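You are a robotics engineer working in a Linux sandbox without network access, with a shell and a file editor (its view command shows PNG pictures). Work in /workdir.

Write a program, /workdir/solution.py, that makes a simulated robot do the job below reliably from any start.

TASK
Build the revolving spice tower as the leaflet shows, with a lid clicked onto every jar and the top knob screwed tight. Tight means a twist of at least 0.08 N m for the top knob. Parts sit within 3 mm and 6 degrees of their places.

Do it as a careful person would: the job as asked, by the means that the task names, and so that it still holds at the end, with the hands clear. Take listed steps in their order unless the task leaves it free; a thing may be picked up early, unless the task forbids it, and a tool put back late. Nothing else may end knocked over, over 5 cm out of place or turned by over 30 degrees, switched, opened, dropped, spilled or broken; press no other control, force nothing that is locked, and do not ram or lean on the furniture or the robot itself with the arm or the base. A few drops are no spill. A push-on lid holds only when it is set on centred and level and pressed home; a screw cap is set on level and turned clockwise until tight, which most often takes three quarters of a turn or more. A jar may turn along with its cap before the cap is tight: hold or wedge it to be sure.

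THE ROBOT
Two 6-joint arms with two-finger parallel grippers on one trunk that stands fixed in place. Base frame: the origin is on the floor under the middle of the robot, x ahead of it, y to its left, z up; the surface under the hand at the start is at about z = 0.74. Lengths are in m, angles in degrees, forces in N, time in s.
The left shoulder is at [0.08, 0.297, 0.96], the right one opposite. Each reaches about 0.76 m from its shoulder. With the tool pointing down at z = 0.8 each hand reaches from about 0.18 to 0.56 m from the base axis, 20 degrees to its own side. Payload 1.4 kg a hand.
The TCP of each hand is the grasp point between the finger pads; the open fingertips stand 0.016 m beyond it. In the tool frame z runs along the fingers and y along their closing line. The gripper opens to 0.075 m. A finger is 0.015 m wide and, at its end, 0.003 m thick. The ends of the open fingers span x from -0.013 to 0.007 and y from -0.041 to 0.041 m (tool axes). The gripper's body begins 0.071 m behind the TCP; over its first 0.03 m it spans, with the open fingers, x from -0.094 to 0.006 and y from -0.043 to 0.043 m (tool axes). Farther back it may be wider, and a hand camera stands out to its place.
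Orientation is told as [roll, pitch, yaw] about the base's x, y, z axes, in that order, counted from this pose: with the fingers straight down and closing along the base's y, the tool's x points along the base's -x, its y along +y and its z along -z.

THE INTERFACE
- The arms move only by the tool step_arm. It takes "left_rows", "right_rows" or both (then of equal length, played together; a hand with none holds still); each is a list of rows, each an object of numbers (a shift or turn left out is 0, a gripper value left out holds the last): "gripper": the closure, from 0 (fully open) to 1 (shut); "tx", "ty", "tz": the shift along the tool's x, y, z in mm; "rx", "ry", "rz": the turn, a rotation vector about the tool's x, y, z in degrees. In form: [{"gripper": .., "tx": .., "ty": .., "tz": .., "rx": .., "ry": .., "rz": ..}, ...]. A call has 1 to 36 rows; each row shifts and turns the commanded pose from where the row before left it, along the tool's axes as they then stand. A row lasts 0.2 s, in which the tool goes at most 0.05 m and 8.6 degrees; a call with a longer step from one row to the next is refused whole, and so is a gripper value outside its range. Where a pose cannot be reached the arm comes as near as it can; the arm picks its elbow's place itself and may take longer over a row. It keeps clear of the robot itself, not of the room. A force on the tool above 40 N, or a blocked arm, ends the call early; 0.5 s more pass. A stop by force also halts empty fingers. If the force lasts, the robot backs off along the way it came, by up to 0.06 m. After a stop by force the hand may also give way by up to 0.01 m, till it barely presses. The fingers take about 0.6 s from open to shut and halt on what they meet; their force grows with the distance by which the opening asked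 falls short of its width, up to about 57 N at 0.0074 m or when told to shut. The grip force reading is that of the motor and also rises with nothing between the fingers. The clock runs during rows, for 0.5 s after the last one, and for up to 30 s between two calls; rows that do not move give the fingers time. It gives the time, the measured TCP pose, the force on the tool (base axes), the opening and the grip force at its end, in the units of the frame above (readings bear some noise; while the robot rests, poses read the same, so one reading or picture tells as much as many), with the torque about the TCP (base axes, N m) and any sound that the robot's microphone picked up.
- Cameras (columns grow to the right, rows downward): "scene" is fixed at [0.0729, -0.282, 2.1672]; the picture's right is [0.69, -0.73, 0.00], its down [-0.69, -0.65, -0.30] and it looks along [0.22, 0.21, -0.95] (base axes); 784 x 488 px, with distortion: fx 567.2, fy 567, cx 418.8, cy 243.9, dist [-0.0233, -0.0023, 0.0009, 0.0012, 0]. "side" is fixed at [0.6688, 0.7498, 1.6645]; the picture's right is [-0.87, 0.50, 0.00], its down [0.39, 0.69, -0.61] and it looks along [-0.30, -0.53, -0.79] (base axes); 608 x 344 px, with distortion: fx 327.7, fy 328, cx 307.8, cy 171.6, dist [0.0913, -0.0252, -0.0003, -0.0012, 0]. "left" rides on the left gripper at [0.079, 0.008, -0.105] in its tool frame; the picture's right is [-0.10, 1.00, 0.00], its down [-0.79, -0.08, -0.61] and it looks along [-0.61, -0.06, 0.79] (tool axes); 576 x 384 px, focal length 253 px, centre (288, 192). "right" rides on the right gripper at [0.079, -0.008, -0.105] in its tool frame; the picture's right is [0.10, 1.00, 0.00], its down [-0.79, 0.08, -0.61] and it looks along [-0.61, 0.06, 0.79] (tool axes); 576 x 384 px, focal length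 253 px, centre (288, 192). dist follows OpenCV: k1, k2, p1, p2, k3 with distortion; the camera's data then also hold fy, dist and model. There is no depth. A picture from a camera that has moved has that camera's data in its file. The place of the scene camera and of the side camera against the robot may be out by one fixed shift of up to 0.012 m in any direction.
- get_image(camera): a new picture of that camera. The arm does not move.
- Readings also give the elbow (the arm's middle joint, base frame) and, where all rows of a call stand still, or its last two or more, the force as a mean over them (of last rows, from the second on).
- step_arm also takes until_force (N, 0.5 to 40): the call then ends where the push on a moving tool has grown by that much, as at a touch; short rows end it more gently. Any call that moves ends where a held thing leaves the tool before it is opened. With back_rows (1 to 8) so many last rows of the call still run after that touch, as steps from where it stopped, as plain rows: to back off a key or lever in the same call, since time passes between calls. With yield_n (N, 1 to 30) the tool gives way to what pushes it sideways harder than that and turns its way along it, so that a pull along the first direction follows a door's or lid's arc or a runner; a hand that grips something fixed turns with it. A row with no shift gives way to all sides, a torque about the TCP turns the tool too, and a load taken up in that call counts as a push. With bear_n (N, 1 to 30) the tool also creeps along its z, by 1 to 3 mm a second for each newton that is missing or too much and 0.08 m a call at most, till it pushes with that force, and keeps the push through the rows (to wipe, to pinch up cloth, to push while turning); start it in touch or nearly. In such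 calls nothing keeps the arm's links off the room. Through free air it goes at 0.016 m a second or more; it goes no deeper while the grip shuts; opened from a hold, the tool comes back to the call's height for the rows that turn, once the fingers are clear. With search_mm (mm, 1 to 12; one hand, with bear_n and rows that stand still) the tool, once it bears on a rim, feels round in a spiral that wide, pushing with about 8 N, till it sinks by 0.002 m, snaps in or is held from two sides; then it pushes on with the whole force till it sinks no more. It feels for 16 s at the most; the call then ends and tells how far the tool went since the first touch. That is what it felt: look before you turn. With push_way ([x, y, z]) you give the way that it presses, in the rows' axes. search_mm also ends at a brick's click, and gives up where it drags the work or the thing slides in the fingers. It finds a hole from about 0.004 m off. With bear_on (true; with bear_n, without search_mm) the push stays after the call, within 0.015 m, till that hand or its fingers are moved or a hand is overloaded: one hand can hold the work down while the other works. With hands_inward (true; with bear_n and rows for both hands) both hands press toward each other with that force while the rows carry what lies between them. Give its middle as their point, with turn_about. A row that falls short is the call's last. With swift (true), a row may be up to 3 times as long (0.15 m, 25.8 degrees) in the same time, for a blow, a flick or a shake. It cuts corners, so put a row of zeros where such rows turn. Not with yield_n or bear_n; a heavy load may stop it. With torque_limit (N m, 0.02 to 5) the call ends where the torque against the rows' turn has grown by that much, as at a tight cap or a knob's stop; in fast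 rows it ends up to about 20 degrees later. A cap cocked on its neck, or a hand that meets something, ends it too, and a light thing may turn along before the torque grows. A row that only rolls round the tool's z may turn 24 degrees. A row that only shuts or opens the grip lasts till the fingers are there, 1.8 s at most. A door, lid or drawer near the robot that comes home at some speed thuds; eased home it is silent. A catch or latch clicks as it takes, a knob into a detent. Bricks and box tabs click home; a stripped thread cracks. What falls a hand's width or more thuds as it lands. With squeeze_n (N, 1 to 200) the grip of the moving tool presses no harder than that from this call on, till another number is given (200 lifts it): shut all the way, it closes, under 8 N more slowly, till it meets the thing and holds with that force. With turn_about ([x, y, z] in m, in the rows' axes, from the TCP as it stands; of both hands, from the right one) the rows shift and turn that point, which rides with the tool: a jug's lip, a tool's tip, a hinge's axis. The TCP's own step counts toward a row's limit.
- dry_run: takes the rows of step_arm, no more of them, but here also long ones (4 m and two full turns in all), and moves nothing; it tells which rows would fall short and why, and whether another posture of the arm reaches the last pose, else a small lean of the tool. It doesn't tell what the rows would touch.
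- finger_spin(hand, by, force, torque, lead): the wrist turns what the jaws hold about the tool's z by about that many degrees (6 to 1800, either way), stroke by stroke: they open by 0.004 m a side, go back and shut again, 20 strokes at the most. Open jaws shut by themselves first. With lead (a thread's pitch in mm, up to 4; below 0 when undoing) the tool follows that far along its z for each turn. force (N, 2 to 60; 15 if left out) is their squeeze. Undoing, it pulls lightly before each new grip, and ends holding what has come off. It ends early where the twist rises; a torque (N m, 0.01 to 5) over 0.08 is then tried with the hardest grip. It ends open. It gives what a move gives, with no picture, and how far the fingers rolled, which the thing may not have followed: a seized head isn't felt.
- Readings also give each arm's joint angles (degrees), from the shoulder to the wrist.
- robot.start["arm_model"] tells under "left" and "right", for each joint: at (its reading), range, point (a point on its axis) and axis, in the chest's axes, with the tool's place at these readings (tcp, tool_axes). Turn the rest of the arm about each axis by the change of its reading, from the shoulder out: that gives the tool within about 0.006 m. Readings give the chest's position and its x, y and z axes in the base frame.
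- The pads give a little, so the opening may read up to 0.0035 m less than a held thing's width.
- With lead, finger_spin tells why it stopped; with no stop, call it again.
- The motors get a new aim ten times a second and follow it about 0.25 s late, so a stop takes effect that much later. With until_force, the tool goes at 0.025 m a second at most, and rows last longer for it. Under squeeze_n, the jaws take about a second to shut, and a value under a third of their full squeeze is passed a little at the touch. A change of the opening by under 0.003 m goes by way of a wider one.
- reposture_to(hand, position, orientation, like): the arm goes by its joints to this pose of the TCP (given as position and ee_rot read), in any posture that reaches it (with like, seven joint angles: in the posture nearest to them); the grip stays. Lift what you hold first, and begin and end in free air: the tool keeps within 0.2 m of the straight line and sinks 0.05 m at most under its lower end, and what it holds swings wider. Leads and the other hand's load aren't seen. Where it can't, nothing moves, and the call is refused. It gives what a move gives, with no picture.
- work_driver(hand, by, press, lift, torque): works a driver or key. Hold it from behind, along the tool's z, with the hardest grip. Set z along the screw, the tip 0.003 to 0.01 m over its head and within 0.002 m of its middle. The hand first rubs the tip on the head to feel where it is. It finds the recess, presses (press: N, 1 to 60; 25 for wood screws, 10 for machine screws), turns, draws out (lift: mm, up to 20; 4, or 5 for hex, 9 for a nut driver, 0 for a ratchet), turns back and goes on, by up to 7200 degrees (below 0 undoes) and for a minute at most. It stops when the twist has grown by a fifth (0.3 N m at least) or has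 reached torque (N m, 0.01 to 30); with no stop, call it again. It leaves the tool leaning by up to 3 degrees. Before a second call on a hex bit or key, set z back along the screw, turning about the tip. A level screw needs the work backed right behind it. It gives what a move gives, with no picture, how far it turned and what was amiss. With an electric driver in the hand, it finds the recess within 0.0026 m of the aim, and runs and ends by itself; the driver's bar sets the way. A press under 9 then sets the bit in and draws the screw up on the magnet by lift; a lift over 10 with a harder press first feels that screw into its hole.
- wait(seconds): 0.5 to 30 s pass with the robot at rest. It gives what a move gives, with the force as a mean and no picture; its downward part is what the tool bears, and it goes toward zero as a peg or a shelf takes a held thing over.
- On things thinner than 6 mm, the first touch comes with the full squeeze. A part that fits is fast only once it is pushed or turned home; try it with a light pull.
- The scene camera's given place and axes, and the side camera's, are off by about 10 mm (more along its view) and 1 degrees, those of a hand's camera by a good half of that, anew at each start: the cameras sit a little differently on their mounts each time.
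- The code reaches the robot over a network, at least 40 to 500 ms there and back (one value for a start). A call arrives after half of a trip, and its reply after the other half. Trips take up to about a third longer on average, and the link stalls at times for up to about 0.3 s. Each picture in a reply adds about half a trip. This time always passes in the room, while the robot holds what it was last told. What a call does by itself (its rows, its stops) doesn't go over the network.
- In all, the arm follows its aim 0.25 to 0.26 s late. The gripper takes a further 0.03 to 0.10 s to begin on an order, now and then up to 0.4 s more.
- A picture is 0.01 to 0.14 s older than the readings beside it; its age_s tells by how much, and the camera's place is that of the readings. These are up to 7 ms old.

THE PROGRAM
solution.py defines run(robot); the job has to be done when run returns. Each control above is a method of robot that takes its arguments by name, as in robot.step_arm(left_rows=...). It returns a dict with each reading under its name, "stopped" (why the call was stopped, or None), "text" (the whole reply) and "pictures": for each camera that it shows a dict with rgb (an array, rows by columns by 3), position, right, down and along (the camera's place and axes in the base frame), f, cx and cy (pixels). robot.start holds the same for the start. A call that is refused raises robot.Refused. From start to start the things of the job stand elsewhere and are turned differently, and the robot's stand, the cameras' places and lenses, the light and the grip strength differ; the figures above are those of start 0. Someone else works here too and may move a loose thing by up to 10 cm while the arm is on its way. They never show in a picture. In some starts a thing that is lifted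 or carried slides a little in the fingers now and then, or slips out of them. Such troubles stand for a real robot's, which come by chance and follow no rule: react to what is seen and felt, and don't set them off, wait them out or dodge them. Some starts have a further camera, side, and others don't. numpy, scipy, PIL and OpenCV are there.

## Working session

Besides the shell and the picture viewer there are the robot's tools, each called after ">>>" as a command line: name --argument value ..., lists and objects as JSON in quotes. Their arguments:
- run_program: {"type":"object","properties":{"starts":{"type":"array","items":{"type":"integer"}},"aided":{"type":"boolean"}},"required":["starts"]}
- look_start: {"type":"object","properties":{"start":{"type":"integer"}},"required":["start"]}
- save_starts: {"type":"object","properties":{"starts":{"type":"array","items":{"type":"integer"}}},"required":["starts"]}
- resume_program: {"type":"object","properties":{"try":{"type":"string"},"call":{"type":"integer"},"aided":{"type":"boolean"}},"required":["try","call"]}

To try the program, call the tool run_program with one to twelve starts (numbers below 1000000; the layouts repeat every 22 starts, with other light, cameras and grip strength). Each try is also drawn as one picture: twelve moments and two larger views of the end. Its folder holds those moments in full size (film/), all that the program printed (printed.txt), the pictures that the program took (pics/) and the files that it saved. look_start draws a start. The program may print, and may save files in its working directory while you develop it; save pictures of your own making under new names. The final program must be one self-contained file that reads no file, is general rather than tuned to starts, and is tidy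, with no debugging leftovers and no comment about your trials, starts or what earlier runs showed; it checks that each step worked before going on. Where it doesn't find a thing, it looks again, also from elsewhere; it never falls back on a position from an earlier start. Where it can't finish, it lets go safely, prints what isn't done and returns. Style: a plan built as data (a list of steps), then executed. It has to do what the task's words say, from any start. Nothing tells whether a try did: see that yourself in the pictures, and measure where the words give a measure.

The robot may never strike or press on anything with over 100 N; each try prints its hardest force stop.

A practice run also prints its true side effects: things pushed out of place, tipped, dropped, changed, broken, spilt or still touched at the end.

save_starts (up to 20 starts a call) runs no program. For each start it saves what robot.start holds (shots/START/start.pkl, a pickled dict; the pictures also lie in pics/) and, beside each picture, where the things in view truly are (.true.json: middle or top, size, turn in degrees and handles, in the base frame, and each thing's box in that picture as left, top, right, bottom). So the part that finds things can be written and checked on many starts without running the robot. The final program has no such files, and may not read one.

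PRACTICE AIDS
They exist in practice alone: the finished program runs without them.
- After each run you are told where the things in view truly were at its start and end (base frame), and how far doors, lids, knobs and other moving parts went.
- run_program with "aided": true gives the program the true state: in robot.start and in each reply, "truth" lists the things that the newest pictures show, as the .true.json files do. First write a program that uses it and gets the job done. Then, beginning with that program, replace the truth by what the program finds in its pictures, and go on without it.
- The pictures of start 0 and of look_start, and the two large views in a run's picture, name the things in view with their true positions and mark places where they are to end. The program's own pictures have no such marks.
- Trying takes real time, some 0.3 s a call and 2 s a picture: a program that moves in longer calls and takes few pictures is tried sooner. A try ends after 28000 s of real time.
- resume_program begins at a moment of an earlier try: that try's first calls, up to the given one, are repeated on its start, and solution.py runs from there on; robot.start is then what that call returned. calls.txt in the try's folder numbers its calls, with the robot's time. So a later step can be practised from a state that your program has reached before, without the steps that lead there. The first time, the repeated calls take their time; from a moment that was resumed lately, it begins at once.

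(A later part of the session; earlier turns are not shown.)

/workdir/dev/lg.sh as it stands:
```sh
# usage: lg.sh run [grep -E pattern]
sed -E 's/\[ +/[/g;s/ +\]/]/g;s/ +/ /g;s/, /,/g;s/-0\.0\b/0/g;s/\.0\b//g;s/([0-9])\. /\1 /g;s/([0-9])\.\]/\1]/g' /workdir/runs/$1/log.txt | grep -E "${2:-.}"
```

>>> run_program --starts '[176,180,182,189,190,172]'

```text
start 176: the program ran to its end; ended at 1642 s after 777 calls; force stops 0; side effects: none; picture: runs/027_start176/film.png
truly, at the start (base frame, m): spice tower foot middle [0.49, 0.09, 0.838], turned -90.0 degrees; large carousel middle [0.521, 0.269, 0.764], turned -2.0 degrees; large spice jar middle [0.281, 0.16, 0.767], turned -78.0 degrees; large spice jar middle [0.367, 0.369, 0.776], turned -16.0 degrees; large spice jar middle [0.276, 0.244, 0.767], turned -97.0 degrees; large spice jar middle [0.555, 0.519, 0.767], turned 14.0 degrees; small carousel middle [0.528, -0.095, 0.78], turned -90.0 degrees; small spice jar middle [0.5, -0.197, 0.772], turned 18.0 degrees; small spice jar middle [0.418, -0.106, 0.772], turned 117.0 degrees; small spice jar middle [0.334, -0.088, 0.772], turned 115.0 degrees; small spice jar middle [0.712, -0.176, 0.763], turned 163.0 degrees; spacer tube middle [0.279, 0.082, 0.75], turned 89.0 degrees; large spice jar lid middle [0.366, 0.567, 0.746], turned -6.0 degrees; large spice jar lid middle [0.714, 0.42, 0.746], turned 68.0 degrees; large spice jar lid middle [0.28, 0.431, 0.746], turned -116.0 degrees; large spice jar lid middle [0.482, 0.387, 0.755], turned 102.0 degrees
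truly, at the end (base frame, m): spice tower foot middle [0.49, 0.09, 0.838], turned -90.0 degrees; large carousel middle [0.49, 0.09, 0.782], turned -147.0 degrees; large spice jar middle [0.499, 0.136, 0.798], turned 111.0 degrees; large spice jar middle [0.481, 0.045, 0.798], turned 56.0 degrees; large spice jar middle [0.444, 0.099, 0.798], turned -178.0 degrees; large spice jar middle [0.534, 0.081, 0.798], turned 164.0 degrees; small carousel middle [0.49, 0.09, 0.883], turned -79.0 degrees; small spice jar middle [0.525, 0.067, 0.879], turned 144.0 degrees; small spice jar middle [0.467, 0.056, 0.879], turned 141.0 degrees; small spice jar middle [0.455, 0.114, 0.879], turned 131.0 degrees; small spice jar middle [0.513, 0.125, 0.879], turned 21.0 degrees; spacer tube middle [0.489, 0.09, 0.824], turned -5.0 degrees; large spice jar lid middle [0.481, 0.045, 0.825], turned 26.0 degrees; large spice jar lid middle [0.499, 0.136, 0.825], turned -43.0 degrees; large spice jar lid middle [0.444, 0.099, 0.825], turned -105.0 degrees; large spice jar lid middle [0.534, 0.081, 0.825], turned -106.0 degrees
The spice tower is built.

start 180: the program ran to its end; ended at 1733 s after 827 calls; force stops 0; side effects: none; picture: runs/027_start180/film.png
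truly, at the start (base frame, m): spice tower foot middle [0.56, -0.026, 0.838], turned 158.0 degrees; large carousel middle [0.578, 0.175, 0.764], turned -90.0 degrees; large spice jar middle [0.335, 0.022, 0.767], turned 37.0 degrees; large spice jar middle [0.323, 0.114, 0.767], turned 1.0 degrees; large spice jar middle [0.317, 0.23, 0.767], turned 40.0 degrees; large spice jar middle [0.419, 0.429, 0.767], turned -158.0 degrees; small carousel middle [0.578, -0.195, 0.78], turned -90.0 degrees; small spice jar middle [0.339, -0.156, 0.767], turned 109.0 degrees; small spice jar middle [0.328, -0.227, 0.763], turned 31.0 degrees; small spice jar middle [0.405, -0.488, 0.763], turned 38.0 degrees; small spice jar middle [0.546, -0.472, 0.763], turned -106.0 degrees; spacer tube middle [0.471, -0.21, 0.776], turned -1.0 degrees; large spice jar lid middle [0.435, 0.122, 0.755], turned 0.0 degrees; large spice jar lid middle [0.57, 0.424, 0.746], turned 2.0 degrees; large spice jar lid middle [0.432, 0.229, 0.755], turned -100.0 degrees; large spice jar lid middle [0.401, 0.31, 0.755], turned 157.0 degrees
truly, at the end (base frame, m): spice tower foot middle [0.558, -0.027, 0.838], turned 157.0 degrees; large carousel middle [0.558, -0.027, 0.782], turned -158.0 degrees; large spice jar middle [0.576, 0.015, 0.798], turned -121.0 degrees; large spice jar middle [0.516, -0.009, 0.798], turned -85.0 degrees; large spice jar middle [0.6, -0.045, 0.798], turned 137.0 degrees; large spice jar middle [0.54, -0.069, 0.798], turned -114.0 degrees; small carousel middle [0.558, -0.027, 0.883], turned -22.0 degrees; small spice jar middle [0.541, 0.012, 0.879], turned 5.0 degrees; small spice jar middle [0.519, -0.043, 0.879], turned 109.0 degrees; small spice jar middle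 [0.574, -0.066, 0.879], turned 171.0 degrees; small spice jar middle [0.596, -0.011, 0.879], turned 118.0 degrees; spacer tube middle [0.558, -0.027, 0.824], turned 10.0 degrees; large spice jar lid middle [0.576, 0.015, 0.825], turned -90.0 degrees; large spice jar lid middle [0.54, -0.069, 0.825], turned 43.0 degrees; large spice jar lid middle [0.516, -0.009, 0.825], turned -116.0 degrees; large spice jar lid middle [0.6, -0.045, 0.825], turned -45.0 degrees
The spice tower is built.

start 182: the program ran to its end; ended at 1544 s after 741 calls; force stops 0; side effects: none; picture: runs/027_start182/film.png
truly, at the start (base frame, m): spice tower foot middle [0.54, -0.06, 0.838], turned -90.0 degrees; large carousel middle [0.533, 0.11, 0.764], turned -7.0 degrees; large spice jar middle [0.345, -0.104, 0.773], turned -96.0 degrees; large spice jar middle [0.454, 0.238, 0.776], turned -33.0 degrees; large spice jar middle [0.74, 0.241, 0.767], turned 16.0 degrees; large spice jar middle [0.328, 0.22, 0.767], turned -173.0 degrees; small carousel middle [0.701, -0.442, 0.777], turned 5.0 degrees; small spice jar middle [0.329, 0.047, 0.763], turned 113.0 degrees; small spice jar middle [0.322, -0.248, 0.763], turned -114.0 degrees; small spice jar middle [0.31, -0.42, 0.758], turned 96.0 degrees; small spice jar middle [0.56, -0.535, 0.763], turned 162.0 degrees; spacer tube middle [0.404, 0.076, 0.776], turned 7.0 degrees; large spice jar lid middle [0.557, 0.292, 0.755], turned -121.0 degrees; large spice jar lid middle [0.336, 0.304, 0.746], turned 0.0 degrees; large spice jar lid middle [0.649, 0.411, 0.746], turned 144.0 degrees; large spice jar lid middle [0.466, 0.329, 0.753], turned -84.0 degrees
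truly, at the end (base frame, m): spice tower foot middle [0.539, -0.06, 0.838], turned -90.0 degrees; large carousel middle [0.539, -0.06, 0.782], turned -4.0 degrees; large spice jar middle [0.569, -0.095, 0.798], turned 2.0 degrees; large spice jar middle [0.508, -0.026, 0.798], turned -77.0 degrees; large spice jar middle [0.573, -0.03, 0.798], turned -113.0 degrees; large spice jar middle [0.504, -0.091, 0.798], turned 169.0 degrees; small carousel middle [0.538, -0.06, 0.883], turned -15.0 degrees; small spice jar middle [0.517, -0.024, 0.879], turned 13.0 degrees; small spice jar middle [0.559, -0.097, 0.879], turned -35.0 degrees; small spice jar middle [0.575, -0.039, 0.879], turned 142.0 degrees; small spice jar middle [0.502, -0.082, 0.879], turned -146.0 degrees; spacer tube middle [0.538, -0.06, 0.824], turned -130.0 degrees; large spice jar lid middle [0.573, -0.03, 0.825], turned 98.0 degrees; large spice jar lid middle [0.504, -0.091, 0.825], turned 76.0 degrees; large spice jar lid middle [0.569, -0.095, 0.825], turned -89.0 degrees; large spice jar lid middle [0.508, -0.026, 0.825], turned 175.0 degrees
The spice tower is built.

start 189: the program ran to its end; ended at 1707 s after 790 calls; force stops 0; side effects: none; picture: runs/027_start189/film.png
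truly, at the start (base frame, m): spice tower foot middle [0.428, 0.229, 0.838], turned -111.0 degrees; large carousel middle [0.478, 0.425, 0.764], turned -90.0 degrees; large spice jar middle [0.231, 0.341, 0.767], turned 161.0 degrees; large spice jar middle [0.351, 0.431, 0.776], turned 3.0 degrees; large spice jar middle [0.286, 0.671, 0.767], turned -110.0 degrees; large spice jar middle [0.234, 0.543, 0.767], turned -75.0 degrees; small carousel middle [0.48, 0.005, 0.78], turned -88.0 degrees; small spice jar middle [0.24, 0.193, 0.763], turned 13.0 degrees; small spice jar middle [0.577, -0.178, 0.763], turned 57.0 degrees; small spice jar middle [0.241, -0.083, 0.767], turned 32.0 degrees; small spice jar middle [0.362, -0.235, 0.763], turned 137.0 degrees; spacer tube middle [0.427, 0.11, 0.776], turned -48.0 degrees; large spice jar lid middle [0.353, 0.546, 0.755], turned -135.0 degrees; large spice jar lid middle [0.221, 0.459, 0.746], turned -123.0 degrees; large spice jar lid middle [0.451, 0.7, 0.746], turned 40.0 degrees; large spice jar lid middle [0.648, 0.618, 0.746], turned -4.0 degrees
truly, at the end (base frame, m): spice tower foot middle [0.428, 0.23, 0.838], turned -111.0 degrees; large carousel middle [0.428, 0.229, 0.782], turned -135.0 degrees; large spice jar middle [0.428, 0.184, 0.798], turned 162.0 degrees; large spice jar middle [0.428, 0.276, 0.798], turned -114.0 degrees; large spice jar middle [0.382, 0.229, 0.798], turned -172.0 degrees; large spice jar middle [0.474, 0.23, 0.798], turned 82.0 degrees; small carousel middle [0.428, 0.229, 0.883], turned -141.0 degrees; small spice jar middle [0.433, 0.271, 0.879], turned -21.0 degrees; small spice jar middle [0.387, 0.234, 0.879], turned 29.0 degrees; small spice jar middle [0.424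, 0.187, 0.879], turned -93.0 degrees; small spice jar middle [0.47, 0.225, 0.879], turned 11.0 degrees; spacer tube middle [0.428, 0.23, 0.824], turned -44.0 degrees; large spice jar lid middle [0.428, 0.184, 0.825], turned -83.0 degrees; large spice jar lid middle [0.382, 0.229, 0.825], turned 141.0 degrees; large spice jar lid middle [0.474, 0.23, 0.825], turned -171.0 degrees; large spice jar lid middle [0.428, 0.276, 0.825], turned -102.0 degrees
The spice tower is built.

start 190: the program ran to its end; ended at 1949 s after 945 calls; force stops 0; side effects: none; picture: runs/027_start190/film.png
truly, at the start (base frame, m): spice tower foot middle [0.59, -0.11, 0.838], turned -90.0 degrees; large carousel middle [0.628, 0.075, 0.764], turned -90.0 degrees; large spice jar middle [0.444, 0.175, 0.776], turned 70.0 degrees; large spice jar middle [0.385, 0.062, 0.771], turned 45.0 degrees; large spice jar middle [0.368, -0.131, 0.767], turned 109.0 degrees; large spice jar middle [0.758, 0.335, 0.767], turned -82.0 degrees; small carousel middle [0.641, -0.283, 0.78], turned -99.0 degrees; small spice jar middle [0.452, -0.3, 0.772], turned 46.0 degrees; small spice jar middle [0.375, -0.466, 0.763], turned 63.0 degrees; small spice jar middle [0.66, -0.559, 0.763], turned -90.0 degrees; small spice jar middle [0.729, -0.395, 0.767], turned 39.0 degrees; spacer tube middle [0.534, -0.293, 0.776], turned 105.0 degrees; large spice jar lid middle [0.485, 0.095, 0.755], turned 16.0 degrees; large spice jar lid middle [0.52, 0.365, 0.746], turned 43.0 degrees; large spice jar lid middle [0.769, 0.138, 0.746], turned 64.0 degrees; large spice jar lid middle [0.543, 0.21, 0.755], turned -105.0 degrees
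truly, at the end (base frame, m): spice tower foot middle [0.588, -0.111, 0.838], turned -90.0 degrees; large carousel middle [0.588, -0.111, 0.782], turned -105.0 degrees; large spice jar middle [0.565, -0.071, 0.798], turned -26.0 degrees; large spice jar middle [0.627, -0.089, 0.798], turned -140.0 degrees; large spice jar middle [0.547, -0.134, 0.798], turned 105.0 degrees; large spice jar middle [0.61, -0.151, 0.798], turned -36.0 degrees; small carousel middle [0.588, -0.111, 0.883], turned -106.0 degrees; small spice jar middle [0.55, -0.132, 0.879], turned 66.0 degrees; small spice jar middle [0.566, -0.074, 0.879], turned 35.0 degrees; small spice jar middle [0.624, -0.09, 0.879], turned 134.0 degrees; small spice jar middle [0.608, -0.148, 0.879], turned 167.0 degrees; spacer tube middle [0.588, -0.111, 0.824], turned 90.0 degrees; large spice jar lid middle [0.61, -0.151, 0.825], turned 90.0 degrees; large spice jar lid middle [0.565, -0.071, 0.825], turned -92.0 degrees; large spice jar lid middle [0.547, -0.134, 0.825], turned 41.0 degrees; large spice jar lid middle [0.627, -0.089, 0.825], turned 56.0 degrees
The spice tower is built.

start 172: the program ran to its end; ended at 1765 s after 829 calls; force stops 0; side effects: none; picture: runs/027_start172/film.png
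truly, at the start (base frame, m): spice tower foot middle [0.49, -0.06, 0.838], turned -90.0 degrees; large carousel middle [0.528, 0.125, 0.764], turned -90.0 degrees; large spice jar middle [0.289, -0.046, 0.772], turned -94.0 degrees; large spice jar middle [0.345, 0.299, 0.776], turned -52.0 degrees; large spice jar middle [0.261, 0.212, 0.761], turned 84.0 degrees; large spice jar middle [0.472, 0.391, 0.767], turned 52.0 degrees; small carousel middle [0.528, -0.245, 0.78], turned -90.0 degrees; small spice jar middle [0.321, -0.112, 0.772], turned -46.0 degrees; small spice jar middle [0.26, 0.038, 0.758], turned 86.0 degrees; small spice jar middle [0.488, -0.498, 0.763], turned -68.0 degrees; small spice jar middle [0.337, -0.342, 0.772], turned 47.0 degrees; spacer tube middle [0.374, -0.128, 0.776], turned 40.0 degrees; large spice jar lid middle [0.465, 0.277, 0.755], turned 29.0 degrees; large spice jar lid middle [0.592, 0.375, 0.746], turned 106.0 degrees; large spice jar lid middle [0.717, 0.219, 0.746], turned -56.0 degrees; large spice jar lid middle [0.578, 0.282, 0.755], turned -90.0 degrees
truly, at the end (base frame, m): spice tower foot middle [0.489, -0.061, 0.838], turned -90.0 degrees; large carousel middle [0.489, -0.06, 0.782], turned -77.0 degrees; large spice jar middle [0.527, -0.085, 0.798], turned 117.0 degrees; large spice jar middle [0.513, -0.021, 0.798], turned -151.0 degrees; large spice jar middle [0.464, -0.099, 0.798], turned -7.0 degrees; large spice jar middle [0.45, -0.036, 0.798], turned 6.0 degrees; small carousel middle [0.489, -0.06, 0.883], turned -25.0 degrees; small spice jar middle [0.45, -0.075, 0.879], turned 15.0 degrees; small spice jar middle [0.474, -0.021, 0.879], turned -146.0 degrees; small spice jar middle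 [0.528, -0.045, 0.879], turned 153.0 degrees; small spice jar middle [0.504, -0.1, 0.879], turned 162.0 degrees; spacer tube middle [0.489, -0.061, 0.824], turned 50.0 degrees; large spice jar lid middle [0.513, -0.021, 0.825], turned -93.0 degrees; large spice jar lid middle [0.464, -0.099, 0.825], turned 156.0 degrees; large spice jar lid middle [0.45, -0.036, 0.825], turned -65.0 degrees; small spice jar lid middle [0.528, -0.045, 0.901], turned -4.0 degrees
The spice tower is built.
```

```bash
cd /workdir; cat dev/tr.sh; for r in runs/027*; do echo "== $r"; grep -E "TROUBLE|thud|crack|TEXT|FORGET|not confirmed" $r/log.txt | cut -c1-150; echo clicks $(grep -c click $r/log.txt) twists $(grep twist $r/log.txt | awk '{printf "%s ",$3}'); done; ls runs/027_start176/film | head -30
```

```text
# usage: tr.sh RUNPREFIX : troubles per run, with the number of parts built
for d in /workdir/runs/$1_*; do r=$(basename $d); echo "## $r"; bash /workdir/dev/lg.sh $r "TROUBLE|===|FORGET| search |Error" | awk '/===/{if ($4 ~ /^p/) p=substr($4,1,3);next} {t=$1; $1=""; sub(/TROUBLE /,""); k=p $0; if (k==last) {n++} else {if (last) print t0, last, (n>1?"x" n:""); last=k;n=1;t0=t}} END{if (last) print t0,last,(n>1?"x" n:"")}' | sed "s/'//g" | cut -c1-${2:-150}; done
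== runs/027_start172
112 TEXT [] [42.05 50.4  75.63 11.23 87.48 -2.49]
113 TROUBLE the right arm was stopped: stopped in row 7 (right hand): the held thing left the tool; the commanded pose is now the measured one ['fetch
113 FORGET large carousel [0.53 0.13 0.8 ]
373 TROUBLE the large jar lies otherwise than it seemed to ['fetch', 'pick', 'see_loose']
992 TROUBLE the small jar lies otherwise than it seemed to ['fetch', 'pick', 'see_loose']
1283 FORGET top knob [0.3  0.13 0.74]
1283 TROUBLE the top knob is no longer where it was ['fetch', 'pick', 'see_loose']
clicks 0 twists 0.05 0.01 0.06 0.03 0.05 0.05 0.04 0.06 0.09 0.03 0.06 0.02 0.11 0.05 0.06 0.09 0.04 0.07 0.34
== runs/027_start176
370 FORGET red lid [0.48 0.39 0.75]
370 TROUBLE the red lid is no longer where it was ['fetch', 'pick', 'see_loose']
632 TROUBLE the tower did not show where it was ['__init__', 'look', 'confirm']
693 TROUBLE the tower did not show where it was ['__init__', 'look', 'confirm']
clicks 0 twists 0.05 0.03 0.06 0.03 0.04 0.06 0.04 0.07 0.05 0.07 0.08 0.07 0.07 0.1 0.06 0.08 0.08 0.07 0.22
== runs/027_start180
343 FORGET red lid [0.57 0.42 0.74]
343 TROUBLE the red lid is no longer where it was ['fetch', 'pick', 'see_loose']
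610 TROUBLE the tower did not show where it was ['__init__', 'look', 'confirm']
683 TROUBLE the tower did not show where it was ['__init__', 'look', 'confirm']
1120 FORGET yellow lid [ 0.77 -0.41  0.74]
clicks 0 twists 0.09 0.04 0.03 0.05 0.06 0.04 0.09 0.03 0.08 0.03 0.05 0.06 0.02 0.03 0.06 0.06 0.02 0.04 0.23
== runs/027_start182
685 TROUBLE the tower did not show where it was ['__init__', 'look', 'confirm']
clicks 0 twists 0.01 -0.01 0.08 0.05 0.08 0.06 0.04 0.03 0.03 0.07 0.01 0.04 0.04 0.12 0.04 0.07 0.08 0.03 0.36
== runs/027_start189
425 FORGET red lid [0.45 0.7  0.74]
425 TROUBLE the red lid is no longer where it was ['fetch', 'pick', 'see_loose']
644 FORGET yellow lid [ 0.7  -0.    0.74]
712 TROUBLE the tower did not show where it was ['__init__', 'look', 'confirm']
clicks 0 twists 0.07 0.04 0.04 0.03 0.03 0.07 0.03 0.02 0.07 0.05 0.05 0.01 0.04 0.04 0.04 0.03 0.09 0.02 0.32
== runs/027_start190
448 FORGET red lid [0.54 0.21 0.75]
448 TROUBLE the red lid is no longer where it was ['fetch', 'pick', 'see_loose']
694 FORGET red lid [0.77 0.14 0.74]
749 FORGET red lid [0.75 0.18 0.74]
792 FORGET red lid [0.74 0.23 0.74]
944 TROUBLE the tower did not show where it was ['__init__', 'look', 'confirm']
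1014 TROUBLE the tower did not show where it was ['__init__', 'look', 'confirm']
1191 TROUBLE the small jar lies otherwise than it seemed to ['fetch', 'lay_ready', 'pick', 'see_loose']
clicks 0 twists 0.01 0.06 0.03 0.01 0.04 0.03 0.06 0.07 0.08 0.06 0.07 0.03 0.09 0.05 0.05 0.06 0.03 0.03 0.35
00_0s.png
01_43s.png
02_111s.png
03_184s.png
04_296s.png
05_453s.png
06_631s.png
07_775s.png
08_951s.png
09_1173s.png
10_1450s.png
11_1642s.png
```

View /workdir/runs/027_start176/film.png

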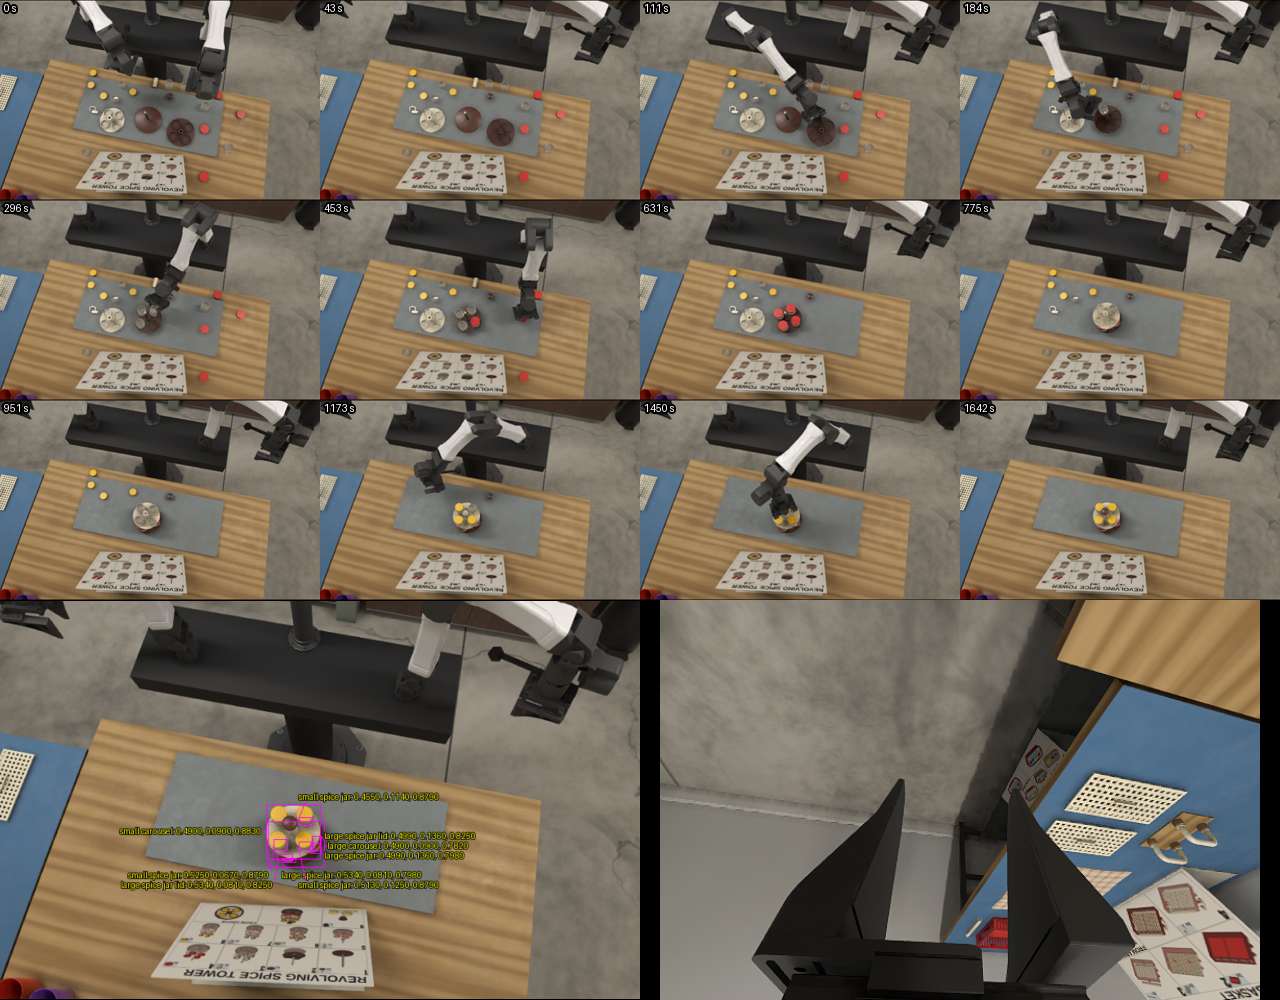

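```bash
cd /workdir; cat src/kin.py src/arm.py
```

```text
import collections
import contextlib
import copy
import functools
import itertools
import math

import cv2
import numpy as np
from scipy.sparse.csgraph import dijkstra
from scipy.spatial.transform import Rotation

# ---------------------------------------------------------------- geometry

UP = np.array([0.0, 0.0, 1.0])
SIDE = {"left": 1.0, "right": -1.0}
UPPER_ARM, FOREARM, FOREARM_KINK = 0.264, math.hypot(0.245, 0.06), math.atan2(0.06, 0.245)
SHOULDER_OUT, WRIST_LINK, HAND_LENGTH, HAND_OFFSET = 0.02, 0.0741, 0.1662, 0.044
JOINT_LOW = np.radians([-148, -88, 26, -88, 2, -118])
JOINT_HIGH = np.radians([173, 118, 175, 88, 178, 118])


def unit(v):
    v = np.asarray(v, float)
    return v / (np.sqrt((v * v).sum(-1, keepdims=True)) + 1e-12)


def grid(*axes):
    """All combinations of the values on the axes, one to a row."""
    return np.stack(np.meshgrid(*axes, indexing="ij"), -1).reshape(-1, len(axes))


def rot(vector):
    return cv2.Rodrigues(np.asarray(vector, float))[0]


def rotvec(matrix):
    return Rotation.from_matrix(matrix).as_rotvec()


def rot_x(a):
    c, s = math.cos(a), math.sin(a)
    return np.array([[1, 0, 0], [0, c, -s], [0, s, c]])


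def rot_y(a):
    c, s = math.cos(a), math.sin(a)
    return np.array([[c, 0, s], [0, 1, 0], [-s, 0, c]])


def rot_z(a):
    c, s = math.cos(a), math.sin(a)
    return np.array([[c, -s, 0], [s, c, 0], [0, 0, 1]])


def pose(rotation=None, position=(0, 0, 0)):
    out = np.eye(4)
    if rotation is not None:
        out[:3, :3] = rotation
    out[:3, 3] = position
    return out


def inverse(T):
    return pose(T[:3, :3].T, -T[:3, :3].T @ T[:3, 3])


def apply(T, points):
    return np.asarray(points) @ T[:3, :3].T + T[:3, 3]


def shifted(T, shift):
    return pose(T[:3, :3], T[:3, 3] + shift)


def nudged(T, twist):
    """T shifted, and turned about its own origin, along the base axes."""
    return pose(rot(twist[3:]) @ T[:3, :3], T[:3, 3] + twist[:3])


def turned(T, point, turn):
    """T turned by a rotation vector about a point."""
    return shifted(pose(rot(turn)) @ shifted(T, -point), point)


def wrapped(angle):
    return (angle + math.pi) % (2 * math.pi) - math.pi


def difference(A, B):
    """The twist that nudges B onto A."""
    return np.r_[A[:3, 3] - B[:3, 3], rotvec(A[:3, :3] @ B[:3, :3].T)]


def tool_pose(position, heading, lean):
    """Fingers closing on a level line, leaning forward from straight down."""
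    return pose(rot_z(heading) @ rot_y(math.pi - lean), position)


def shoulder(hand):
    return np.array([0.06, 0.3 * SIDE[hand], 0.96])


def bearing(hand, position):
    d = np.asarray(position)[:2] - shoulder(hand)[:2]
    return math.atan2(d[1], d[0])


def chain(hand, q):
    """The tool pose, and a point and the axis of every joint."""
    s = SIDE[hand]
    R1 = rot_z(-s * q[0])
    p1 = shoulder(hand)
    p2 = p1 + SHOULDER_OUT * R1[:, 0]
    a = q[1] + q[2] - FOREARM_KINK
    p3 = p2 + UPPER_ARM * (math.sin(q[1]) * R1[:, 0] + math.cos(q[1]) * UP)
    p4 = p3 + FOREARM * (math.sin(a) * R1[:, 0] + math.cos(a) * UP)
    R4 = R1 @ rot_y(q[1] + q[2] + q[3])
    p5 = p4 + WRIST_LINK * R4[:, 2]
    R5 = R4 @ rot_x(-s * (q[4] - math.pi / 2))
    R6 = R5 @ rot_z(-s * q[5])
    tool = pose(R6, p5 + HAND_LENGTH * R6[:, 2] + HAND_OFFSET * R6[:, 0])
    axes = [-s * UP, R1[:, 1], R1[:, 1], R1[:, 1], -s * R4[:, 0], -s * R5[:, 2]]
    return tool, np.array([p1, p2, p3, p4, p5, p5]), np.array(axes)


def jacobian(hand, q):
    tool, points, axes = chain(hand, q)
    return np.vstack([np.cross(axes, tool[:3, 3] - points).T, axes.T])


def joint_angles(hand, T):
    """The joint angles for a tool pose, or for an array of them, whatever the joints' ranges."""
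    s = SIDE[hand]
    x_axis, y_axis, z_axis, position = np.moveaxis(T[..., :3, :], (-1, -2), (0, 1))
    x, y, z = position - HAND_LENGTH * z_axis - HAND_OFFSET * x_axis
    x, y, z = (value - origin for value, origin in zip((x, y, z), shoulder(hand)))
    azimuth = np.arctan2(y, x)
    cos, sin = np.cos(azimuth), np.sin(azimuth)
    x_aside, y_aside, z_aside = (cos * axis[1] - sin * axis[0] for axis in (x_axis, y_axis, z_axis))
    pitch = np.arctan2(cos * z_axis[0] + sin * z_axis[1], z_axis[2]) % (2 * np.pi)
    out, up = np.hypot(x, y) - SHOULDER_OUT - WRIST_LINK * np.sin(pitch), z - WRIST_LINK * np.cos(pitch)
    cos_elbow = (out * out + up * up - UPPER_ARM ** 2 - FOREARM ** 2) / (2 * UPPER_ARM * FOREARM)
    elbow = np.arccos(np.clip(cos_elbow, -1, 1)) - (cos_elbow > 1)
    lift = np.arctan2(out, up) - np.arctan2(FOREARM * np.sin(elbow), UPPER_ARM + FOREARM * cos_elbow)
    elbow = elbow + FOREARM_KINK
    return np.stack([-s * azimuth, lift, elbow, pitch - lift - elbow, np.pi / 2 + s * np.arcsin(np.clip(z_aside, -1, 1)),
                     -s * np.arctan2(x_aside, y_aside)], -1)


def spare(q):
    """How far each joint is from the nearer end of its range."""
    return np.minimum(q - JOINT_LOW, JOINT_HIGH - q)


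def solve_joints(hand, T, margin=0.0):
    """Joint angles for a tool pose, or None where it is out of reach."""
    q = joint_angles(hand, T)
    return q if spare(q).min() > margin else None


def read_pose(reply, hand):
    turn = Rotation.from_euler("xyz", reply[hand + "_ee_rot"], degrees=True).as_matrix()
    return pose(turn @ rot_y(math.pi), reply[hand + "_position"])


def read_joints(reply, hand):
    """The motors' angles, made finer than their rounding by the tool reading."""
    q = np.radians(np.delete(reply[hand + "_joint angles"], 2))
    weight = np.array([1 / 0.00015] * 3 + [1 / 0.0015] * 3)
    J = jacobian(hand, q) * weight[:, None]
    miss = difference(read_pose(reply, hand), chain(hand, q)[0]) * weight
    return q + np.linalg.solve(J.T @ J + np.eye(6) / 0.0007 ** 2, J.T @ miss)

# ---------------------------------------------------------------- moving an arm

FRICTION = np.radians([0.24, 0.32, 0.32, 0.31, 0.37, 0.28])
FRICTION_BY_LOAD = np.radians([0, 0.048, 0.035, 0.03, 0.03, 0])


class Trouble(Exception):
    """A step did not go as it should."""


class Link:
    """The robot, its latest readings, and what it has heard since the list was last emptied."""

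    def __init__(self, robot):
        self.robot, self.reply, self.sounds = robot, robot.start, []

    def ask(self, control, **arguments):
        try:
            reply = getattr(self.robot, control)(**arguments)
        except self.robot.Refused as refusal:
            raise Trouble(f"the robot refused a move: {refusal}") from None
        if reply.get("heard"):
            self.sounds.append(str(reply["heard"]))
        return reply

    def call(self, control, **arguments):
        self.reply = self.ask(control, **arguments)
        return self.reply

    def picture(self, camera):
        return self.ask("get_image", camera=camera)["pictures"][camera]

    @property
    def clicked(self):
        return any(word in sound for word in ("snap", "click") for sound in self.sounds)


class Lag:
    """How far an arm's joints rest short of their aim, learnt from its moves by a Kalman filter.

    The values are a factor on each joint's friction, a steady offset for each joint, and the load in N.
    """

    DRIFT = np.r_[[0.01] * 6, [0.0005] * 6, 0]

    def __init__(self, hand):
        self.hand = hand
        self.values = np.r_[np.ones(6), np.zeros(7)]
        self.cover = np.diag(np.r_[[0.2] * 6, [0.002] * 6, 0] ** 2)

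    def terms(self, q, way):
        friction = FRICTION + FRICTION_BY_LOAD * np.abs(gravity(self.hand, q))
        return np.c_[np.diag(way * friction), np.eye(6), jacobian(self.hand, q)[2] / STIFFNESS]

    def at(self, q, way):
        return self.terms(q, way) @ self.values

    def carry(self, weight):
        self.cover[-1, :] = self.cover[:, -1] = 0
        self.values[-1], self.cover[-1, -1] = weight, (0.5 * weight) ** 2

    def learn(self, q, way, lag, telling):
        self.cover += np.diag(self.DRIFT ** 2)
        for terms, seen in zip(self.terms(q, way)[telling], lag[telling]):
            miss = seen - terms @ self.values
            gain = self.cover @ terms / (terms @ self.cover @ terms + 0.002 ** 2 + miss ** 2 / 4)
            self.values += gain * miss
            self.cover -= np.outer(gain, terms @ self.cover)


class Arm:
    """An arm, steered by the angles that its motors aim at; the aim leads each joint by its lag."""

    def __init__(self, link, hand):
        self.link, self.hand, self.gains = link, hand, 1
        self.command = read_pose(link.reply, hand)
        self.calibration = Calibration(hand, inverse(self.command) @ View(hand, link.reply["pictures"][hand]).T)
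        self.aim, self.way, self.lag = self.q, np.zeros(6), Lag(hand)
        self.held = self.hold = self.width = None
        self.mishaps = []

    @property
    def q(self):
        return read_joints(self.link.reply, self.hand)

    @property
    def gap(self):
        return self.link.reply[self.hand + "_finger_gap"]

    @property
    def moment(self):
        return self.link.reply[self.hand + "_moment"]

    @property
    def T(self):
        q = self.q
        return self.calibration.tool(q, STIFFNESS * (self.aim - q))

    def joints(self, T):
        q = self.calibration.joints(T, -0.02)
        if q is None:
            raise Trouble("a pose is out of reach")
        return q

    def synchronise(self, lift=0.0):
        """Makes the robot's aim a known one, at the start and after a stopped move."""
        aim = solve_joints(self.hand, shifted(chain(self.hand, self.q)[0], UP * lift), -0.1)
        self.aim, self.way = self.q if aim is None else aim, np.zeros(6)
        T = chain(self.hand, self.aim)[0]
        turn = Rotation.from_matrix(T[:3, :3] @ rot_y(math.pi)).as_euler("xyz", degrees=True)
        try:
            self.link.call("reposture_to", hand=self.hand, position=T[:3, 3].tolist(), orientation=turn.tolist(),
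                           like=np.insert(np.degrees(self.aim), 2, 0).tolist())
        except Trouble:
            self.aim = self.q
        self.command = chain(self.hand, self.aim)[0]

    def play(self, aims):
        """Runs through these aims, a row to each, or more where the step is too long for one."""
        rows = []
        for aim in aims:
            for between in np.linspace(self.aim, aim, 2 + int(row_share(self.hand, self.aim, aim) / 0.9))[1:]:
                step = inverse(self.command) @ chain(self.hand, between)[0]
                values = np.r_[step[:3, 3] / MM, np.degrees(rotvec(step[:3, :3]))].round(1)
                rows.append(dict(zip(("tx", "ty", "tz", "rx", "ry", "rz"), values.tolist())))
                self.command = self.command @ pose(rot(np.radians(values[3:])), values[:3] * MM)
            self.aim = aim
        for first in range(0, len(rows), 36):
            reply = self.link.call("step_arm", **{self.hand + "_rows": rows[first:first + 36]})
            if reply["stopped"] or "out of reach" in reply["text"]:
                DEBUG("TEXT", [l for l in reply["text"].split("\n") if "out of reach" in l], np.degrees(self.q))
                self.mishaps.append(self.calibration.tool(self.aim))
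                self.synchronise(0.003)
                raise Trouble(f"the {self.hand} arm was stopped: {reply['stopped'] or 'out of reach'}")

    def fingers(self, gap, squeeze=200):
        rows = [{"gripper": float(np.clip(1 - gap / FULL_GAP, 0, 1))}]
        if self.link.call("step_arm", squeeze_n=squeeze, **{self.hand + "_rows": rows})["stopped"]:
            self.synchronise()

    def follow(self, path, press=0.0, down=0.0):
        """Leads the joints along a path; press is added to their aims, and the tool bears down by so many N."""
        aims, turning = [], self.q
        for q in [*path, path[-1]]:
            moving = np.abs(q - turning) > 0.001
            self.way = np.where(moving, np.sign(q - turning), self.way)
            turning = np.where(moving, q, turning)
            aims.append(q + self.lag.at(q, self.way) + press - down * jacobian(self.hand, q)[2] / STIFFNESS)
        self.play(aims)

    def fly(self, path):
        """Follows a path through free air, and learns from where the joints come to rest."""
        before = self.q
        self.follow(path)
        q = self.q
        self.lag.learn(q, self.way, self.aim - q, (q - before) * self.way > 0.005)
        LAG(self, before)

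    def travel(self, corners, pace=0.8):
        """Goes through these joint angles, easing in and out of each leg."""
        path = []
        for a, b in zip([self.q, *corners], corners):
            count = math.ceil(1.25 * row_share(self.hand, a, b, 6) / pace) + 1
            time = np.linspace(0, 1, count + 1)[1:]
            path += list(a + np.outer(0.55 * time + 0.45 * (1 - np.cos(np.pi * time)) / 2, b - a))
        self.fly(path)

    def line(self, start, end, step):
        """Joint angles along the straight way between two tool poses."""
        twist = difference(end, start)
        count = math.ceil(max(np.linalg.norm(twist[:3]), 0.08 * np.linalg.norm(twist[3:]), 1e-6) / step)
        return [self.joints(nudged(start, twist * k / count)) for k in range(1, count + 1)]

    def glide(self, T, step=0.008):
        self.fly(self.line(self.T, T, step))

    def descend(self, T, tolerance, point=PAD, tries=4):
        """Comes down onto T, anew till this point of the tool is within tolerance (level, upward) of its place."""
        log = []
        for _ in range(tries):
            if apply(self.T, point)[2] < apply(T, point)[2] + 0.008:
                self.glide(shifted(T, UP * 0.014))
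            self.glide(T, np.clip(np.linalg.norm(difference(T, self.T)[:3]) / 6, 0.003, 0.007))
            miss = apply(self.T, point) - apply(T, point)
            log.append((miss @ level_axes(T) * 1e3).round(1).tolist())
            if np.linalg.norm(miss[:2]) < tolerance[0] and abs(miss[2]) < tolerance[1]:
                break
        DEBUG("descend", log)
        if np.linalg.norm(miss) > 0.009:
            self.mishaps.append(T)
            self.bear()
            raise Trouble(f"something is in the way of the {self.hand} hand")

    def feel(self, start, end, step, sway=0.0):
        """Goes from start to end in touch with something, circling by sway so that nothing sticks."""
        twist = difference(end, start)
        count = math.ceil(np.linalg.norm(twist[:3]) / step + 1e-6)
        poses = [shifted(nudged(start, twist * k / count), sway * (k < count) * rot_z(k * math.pi / 3)[0])
                 for k in range(1, count + 1)]
        self.follow([self.joints(T) for T in poses])

    def bear(self, press=0.0, rows=2):
        """Aims by press beyond where the joints are; with none, it takes the strain out of the arm."""
        self.way = np.zeros(6)
        self.play(np.linspace(self.aim, self.q + self.lag.at(self.q, self.way) + press, rows + 1)[1:])

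    def press(self, point, forces):
        """Bears down on a point, ever harder, till something clicks."""
        way = unit(-UP + 0.25 * self.T[:3, 2] * (1, 1, 0))
        for force in forces:
            if self.link.clicked or np.linalg.norm(apply(self.T, PAD) - point) > 0.02:
                break
            self.bear(self.pushing(point, way * force), 3)
            DEBUG("press", force, (apply(self.T, PAD) - point) @ level_axes(self.T) * 1e3, self.link.sounds)
        self.bear()

    def rates(self, point):
        """How a point that rides with the tool shifts and turns with each joint."""
        q = self.q
        J = jacobian(self.hand, q + self.calibration.values[:6])
        J[:3] += np.cross(J[3:].T, point - self.T[:3, 3]).T
        return J

    def pushing(self, point, force):
        """The press with which the hand bears on a point with this force."""
        return self.rates(point)[:3].T @ force / STIFFNESS

    def swinging(self, point, shift):
        """The turn of the soft wrist joints alone that moves a point by this shift, seen from above."""
        return np.r_[0, 0, 0, np.linalg.solve(self.rates(point)[:2, 3:5], shift[:2]), 0]

    def look(self):
        view = View(self.hand, self.link.picture(self.hand), self.gains)
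        view.q = self.q
        view.drive = STIFFNESS * (self.aim - view.q)
        view.T = self.T @ self.calibration.mount
        return view


def level_axes(T):
    """Ahead, to the left and up, as the columns of a matrix, for a tool whose fingers close about level."""
    return rot_z(math.atan2(-T[0, 1], T[1, 1]))


def row_share(hand, a, b, pieces=1):
    """How many of the longest rows the way between two sets of joint angles takes."""
    poses = [chain(hand, q)[0] for q in np.linspace(a, b, pieces + 1)]
    twists = np.array([difference(after, before) for before, after in zip(poses, poses[1:])])
    shift, turn = pieces * np.linalg.norm(twists.reshape(-1, 2, 3), axis=2).max(0)
    return max(shift / 0.05, turn / math.radians(8.6), np.abs(b - a).max() / math.radians(9))
```

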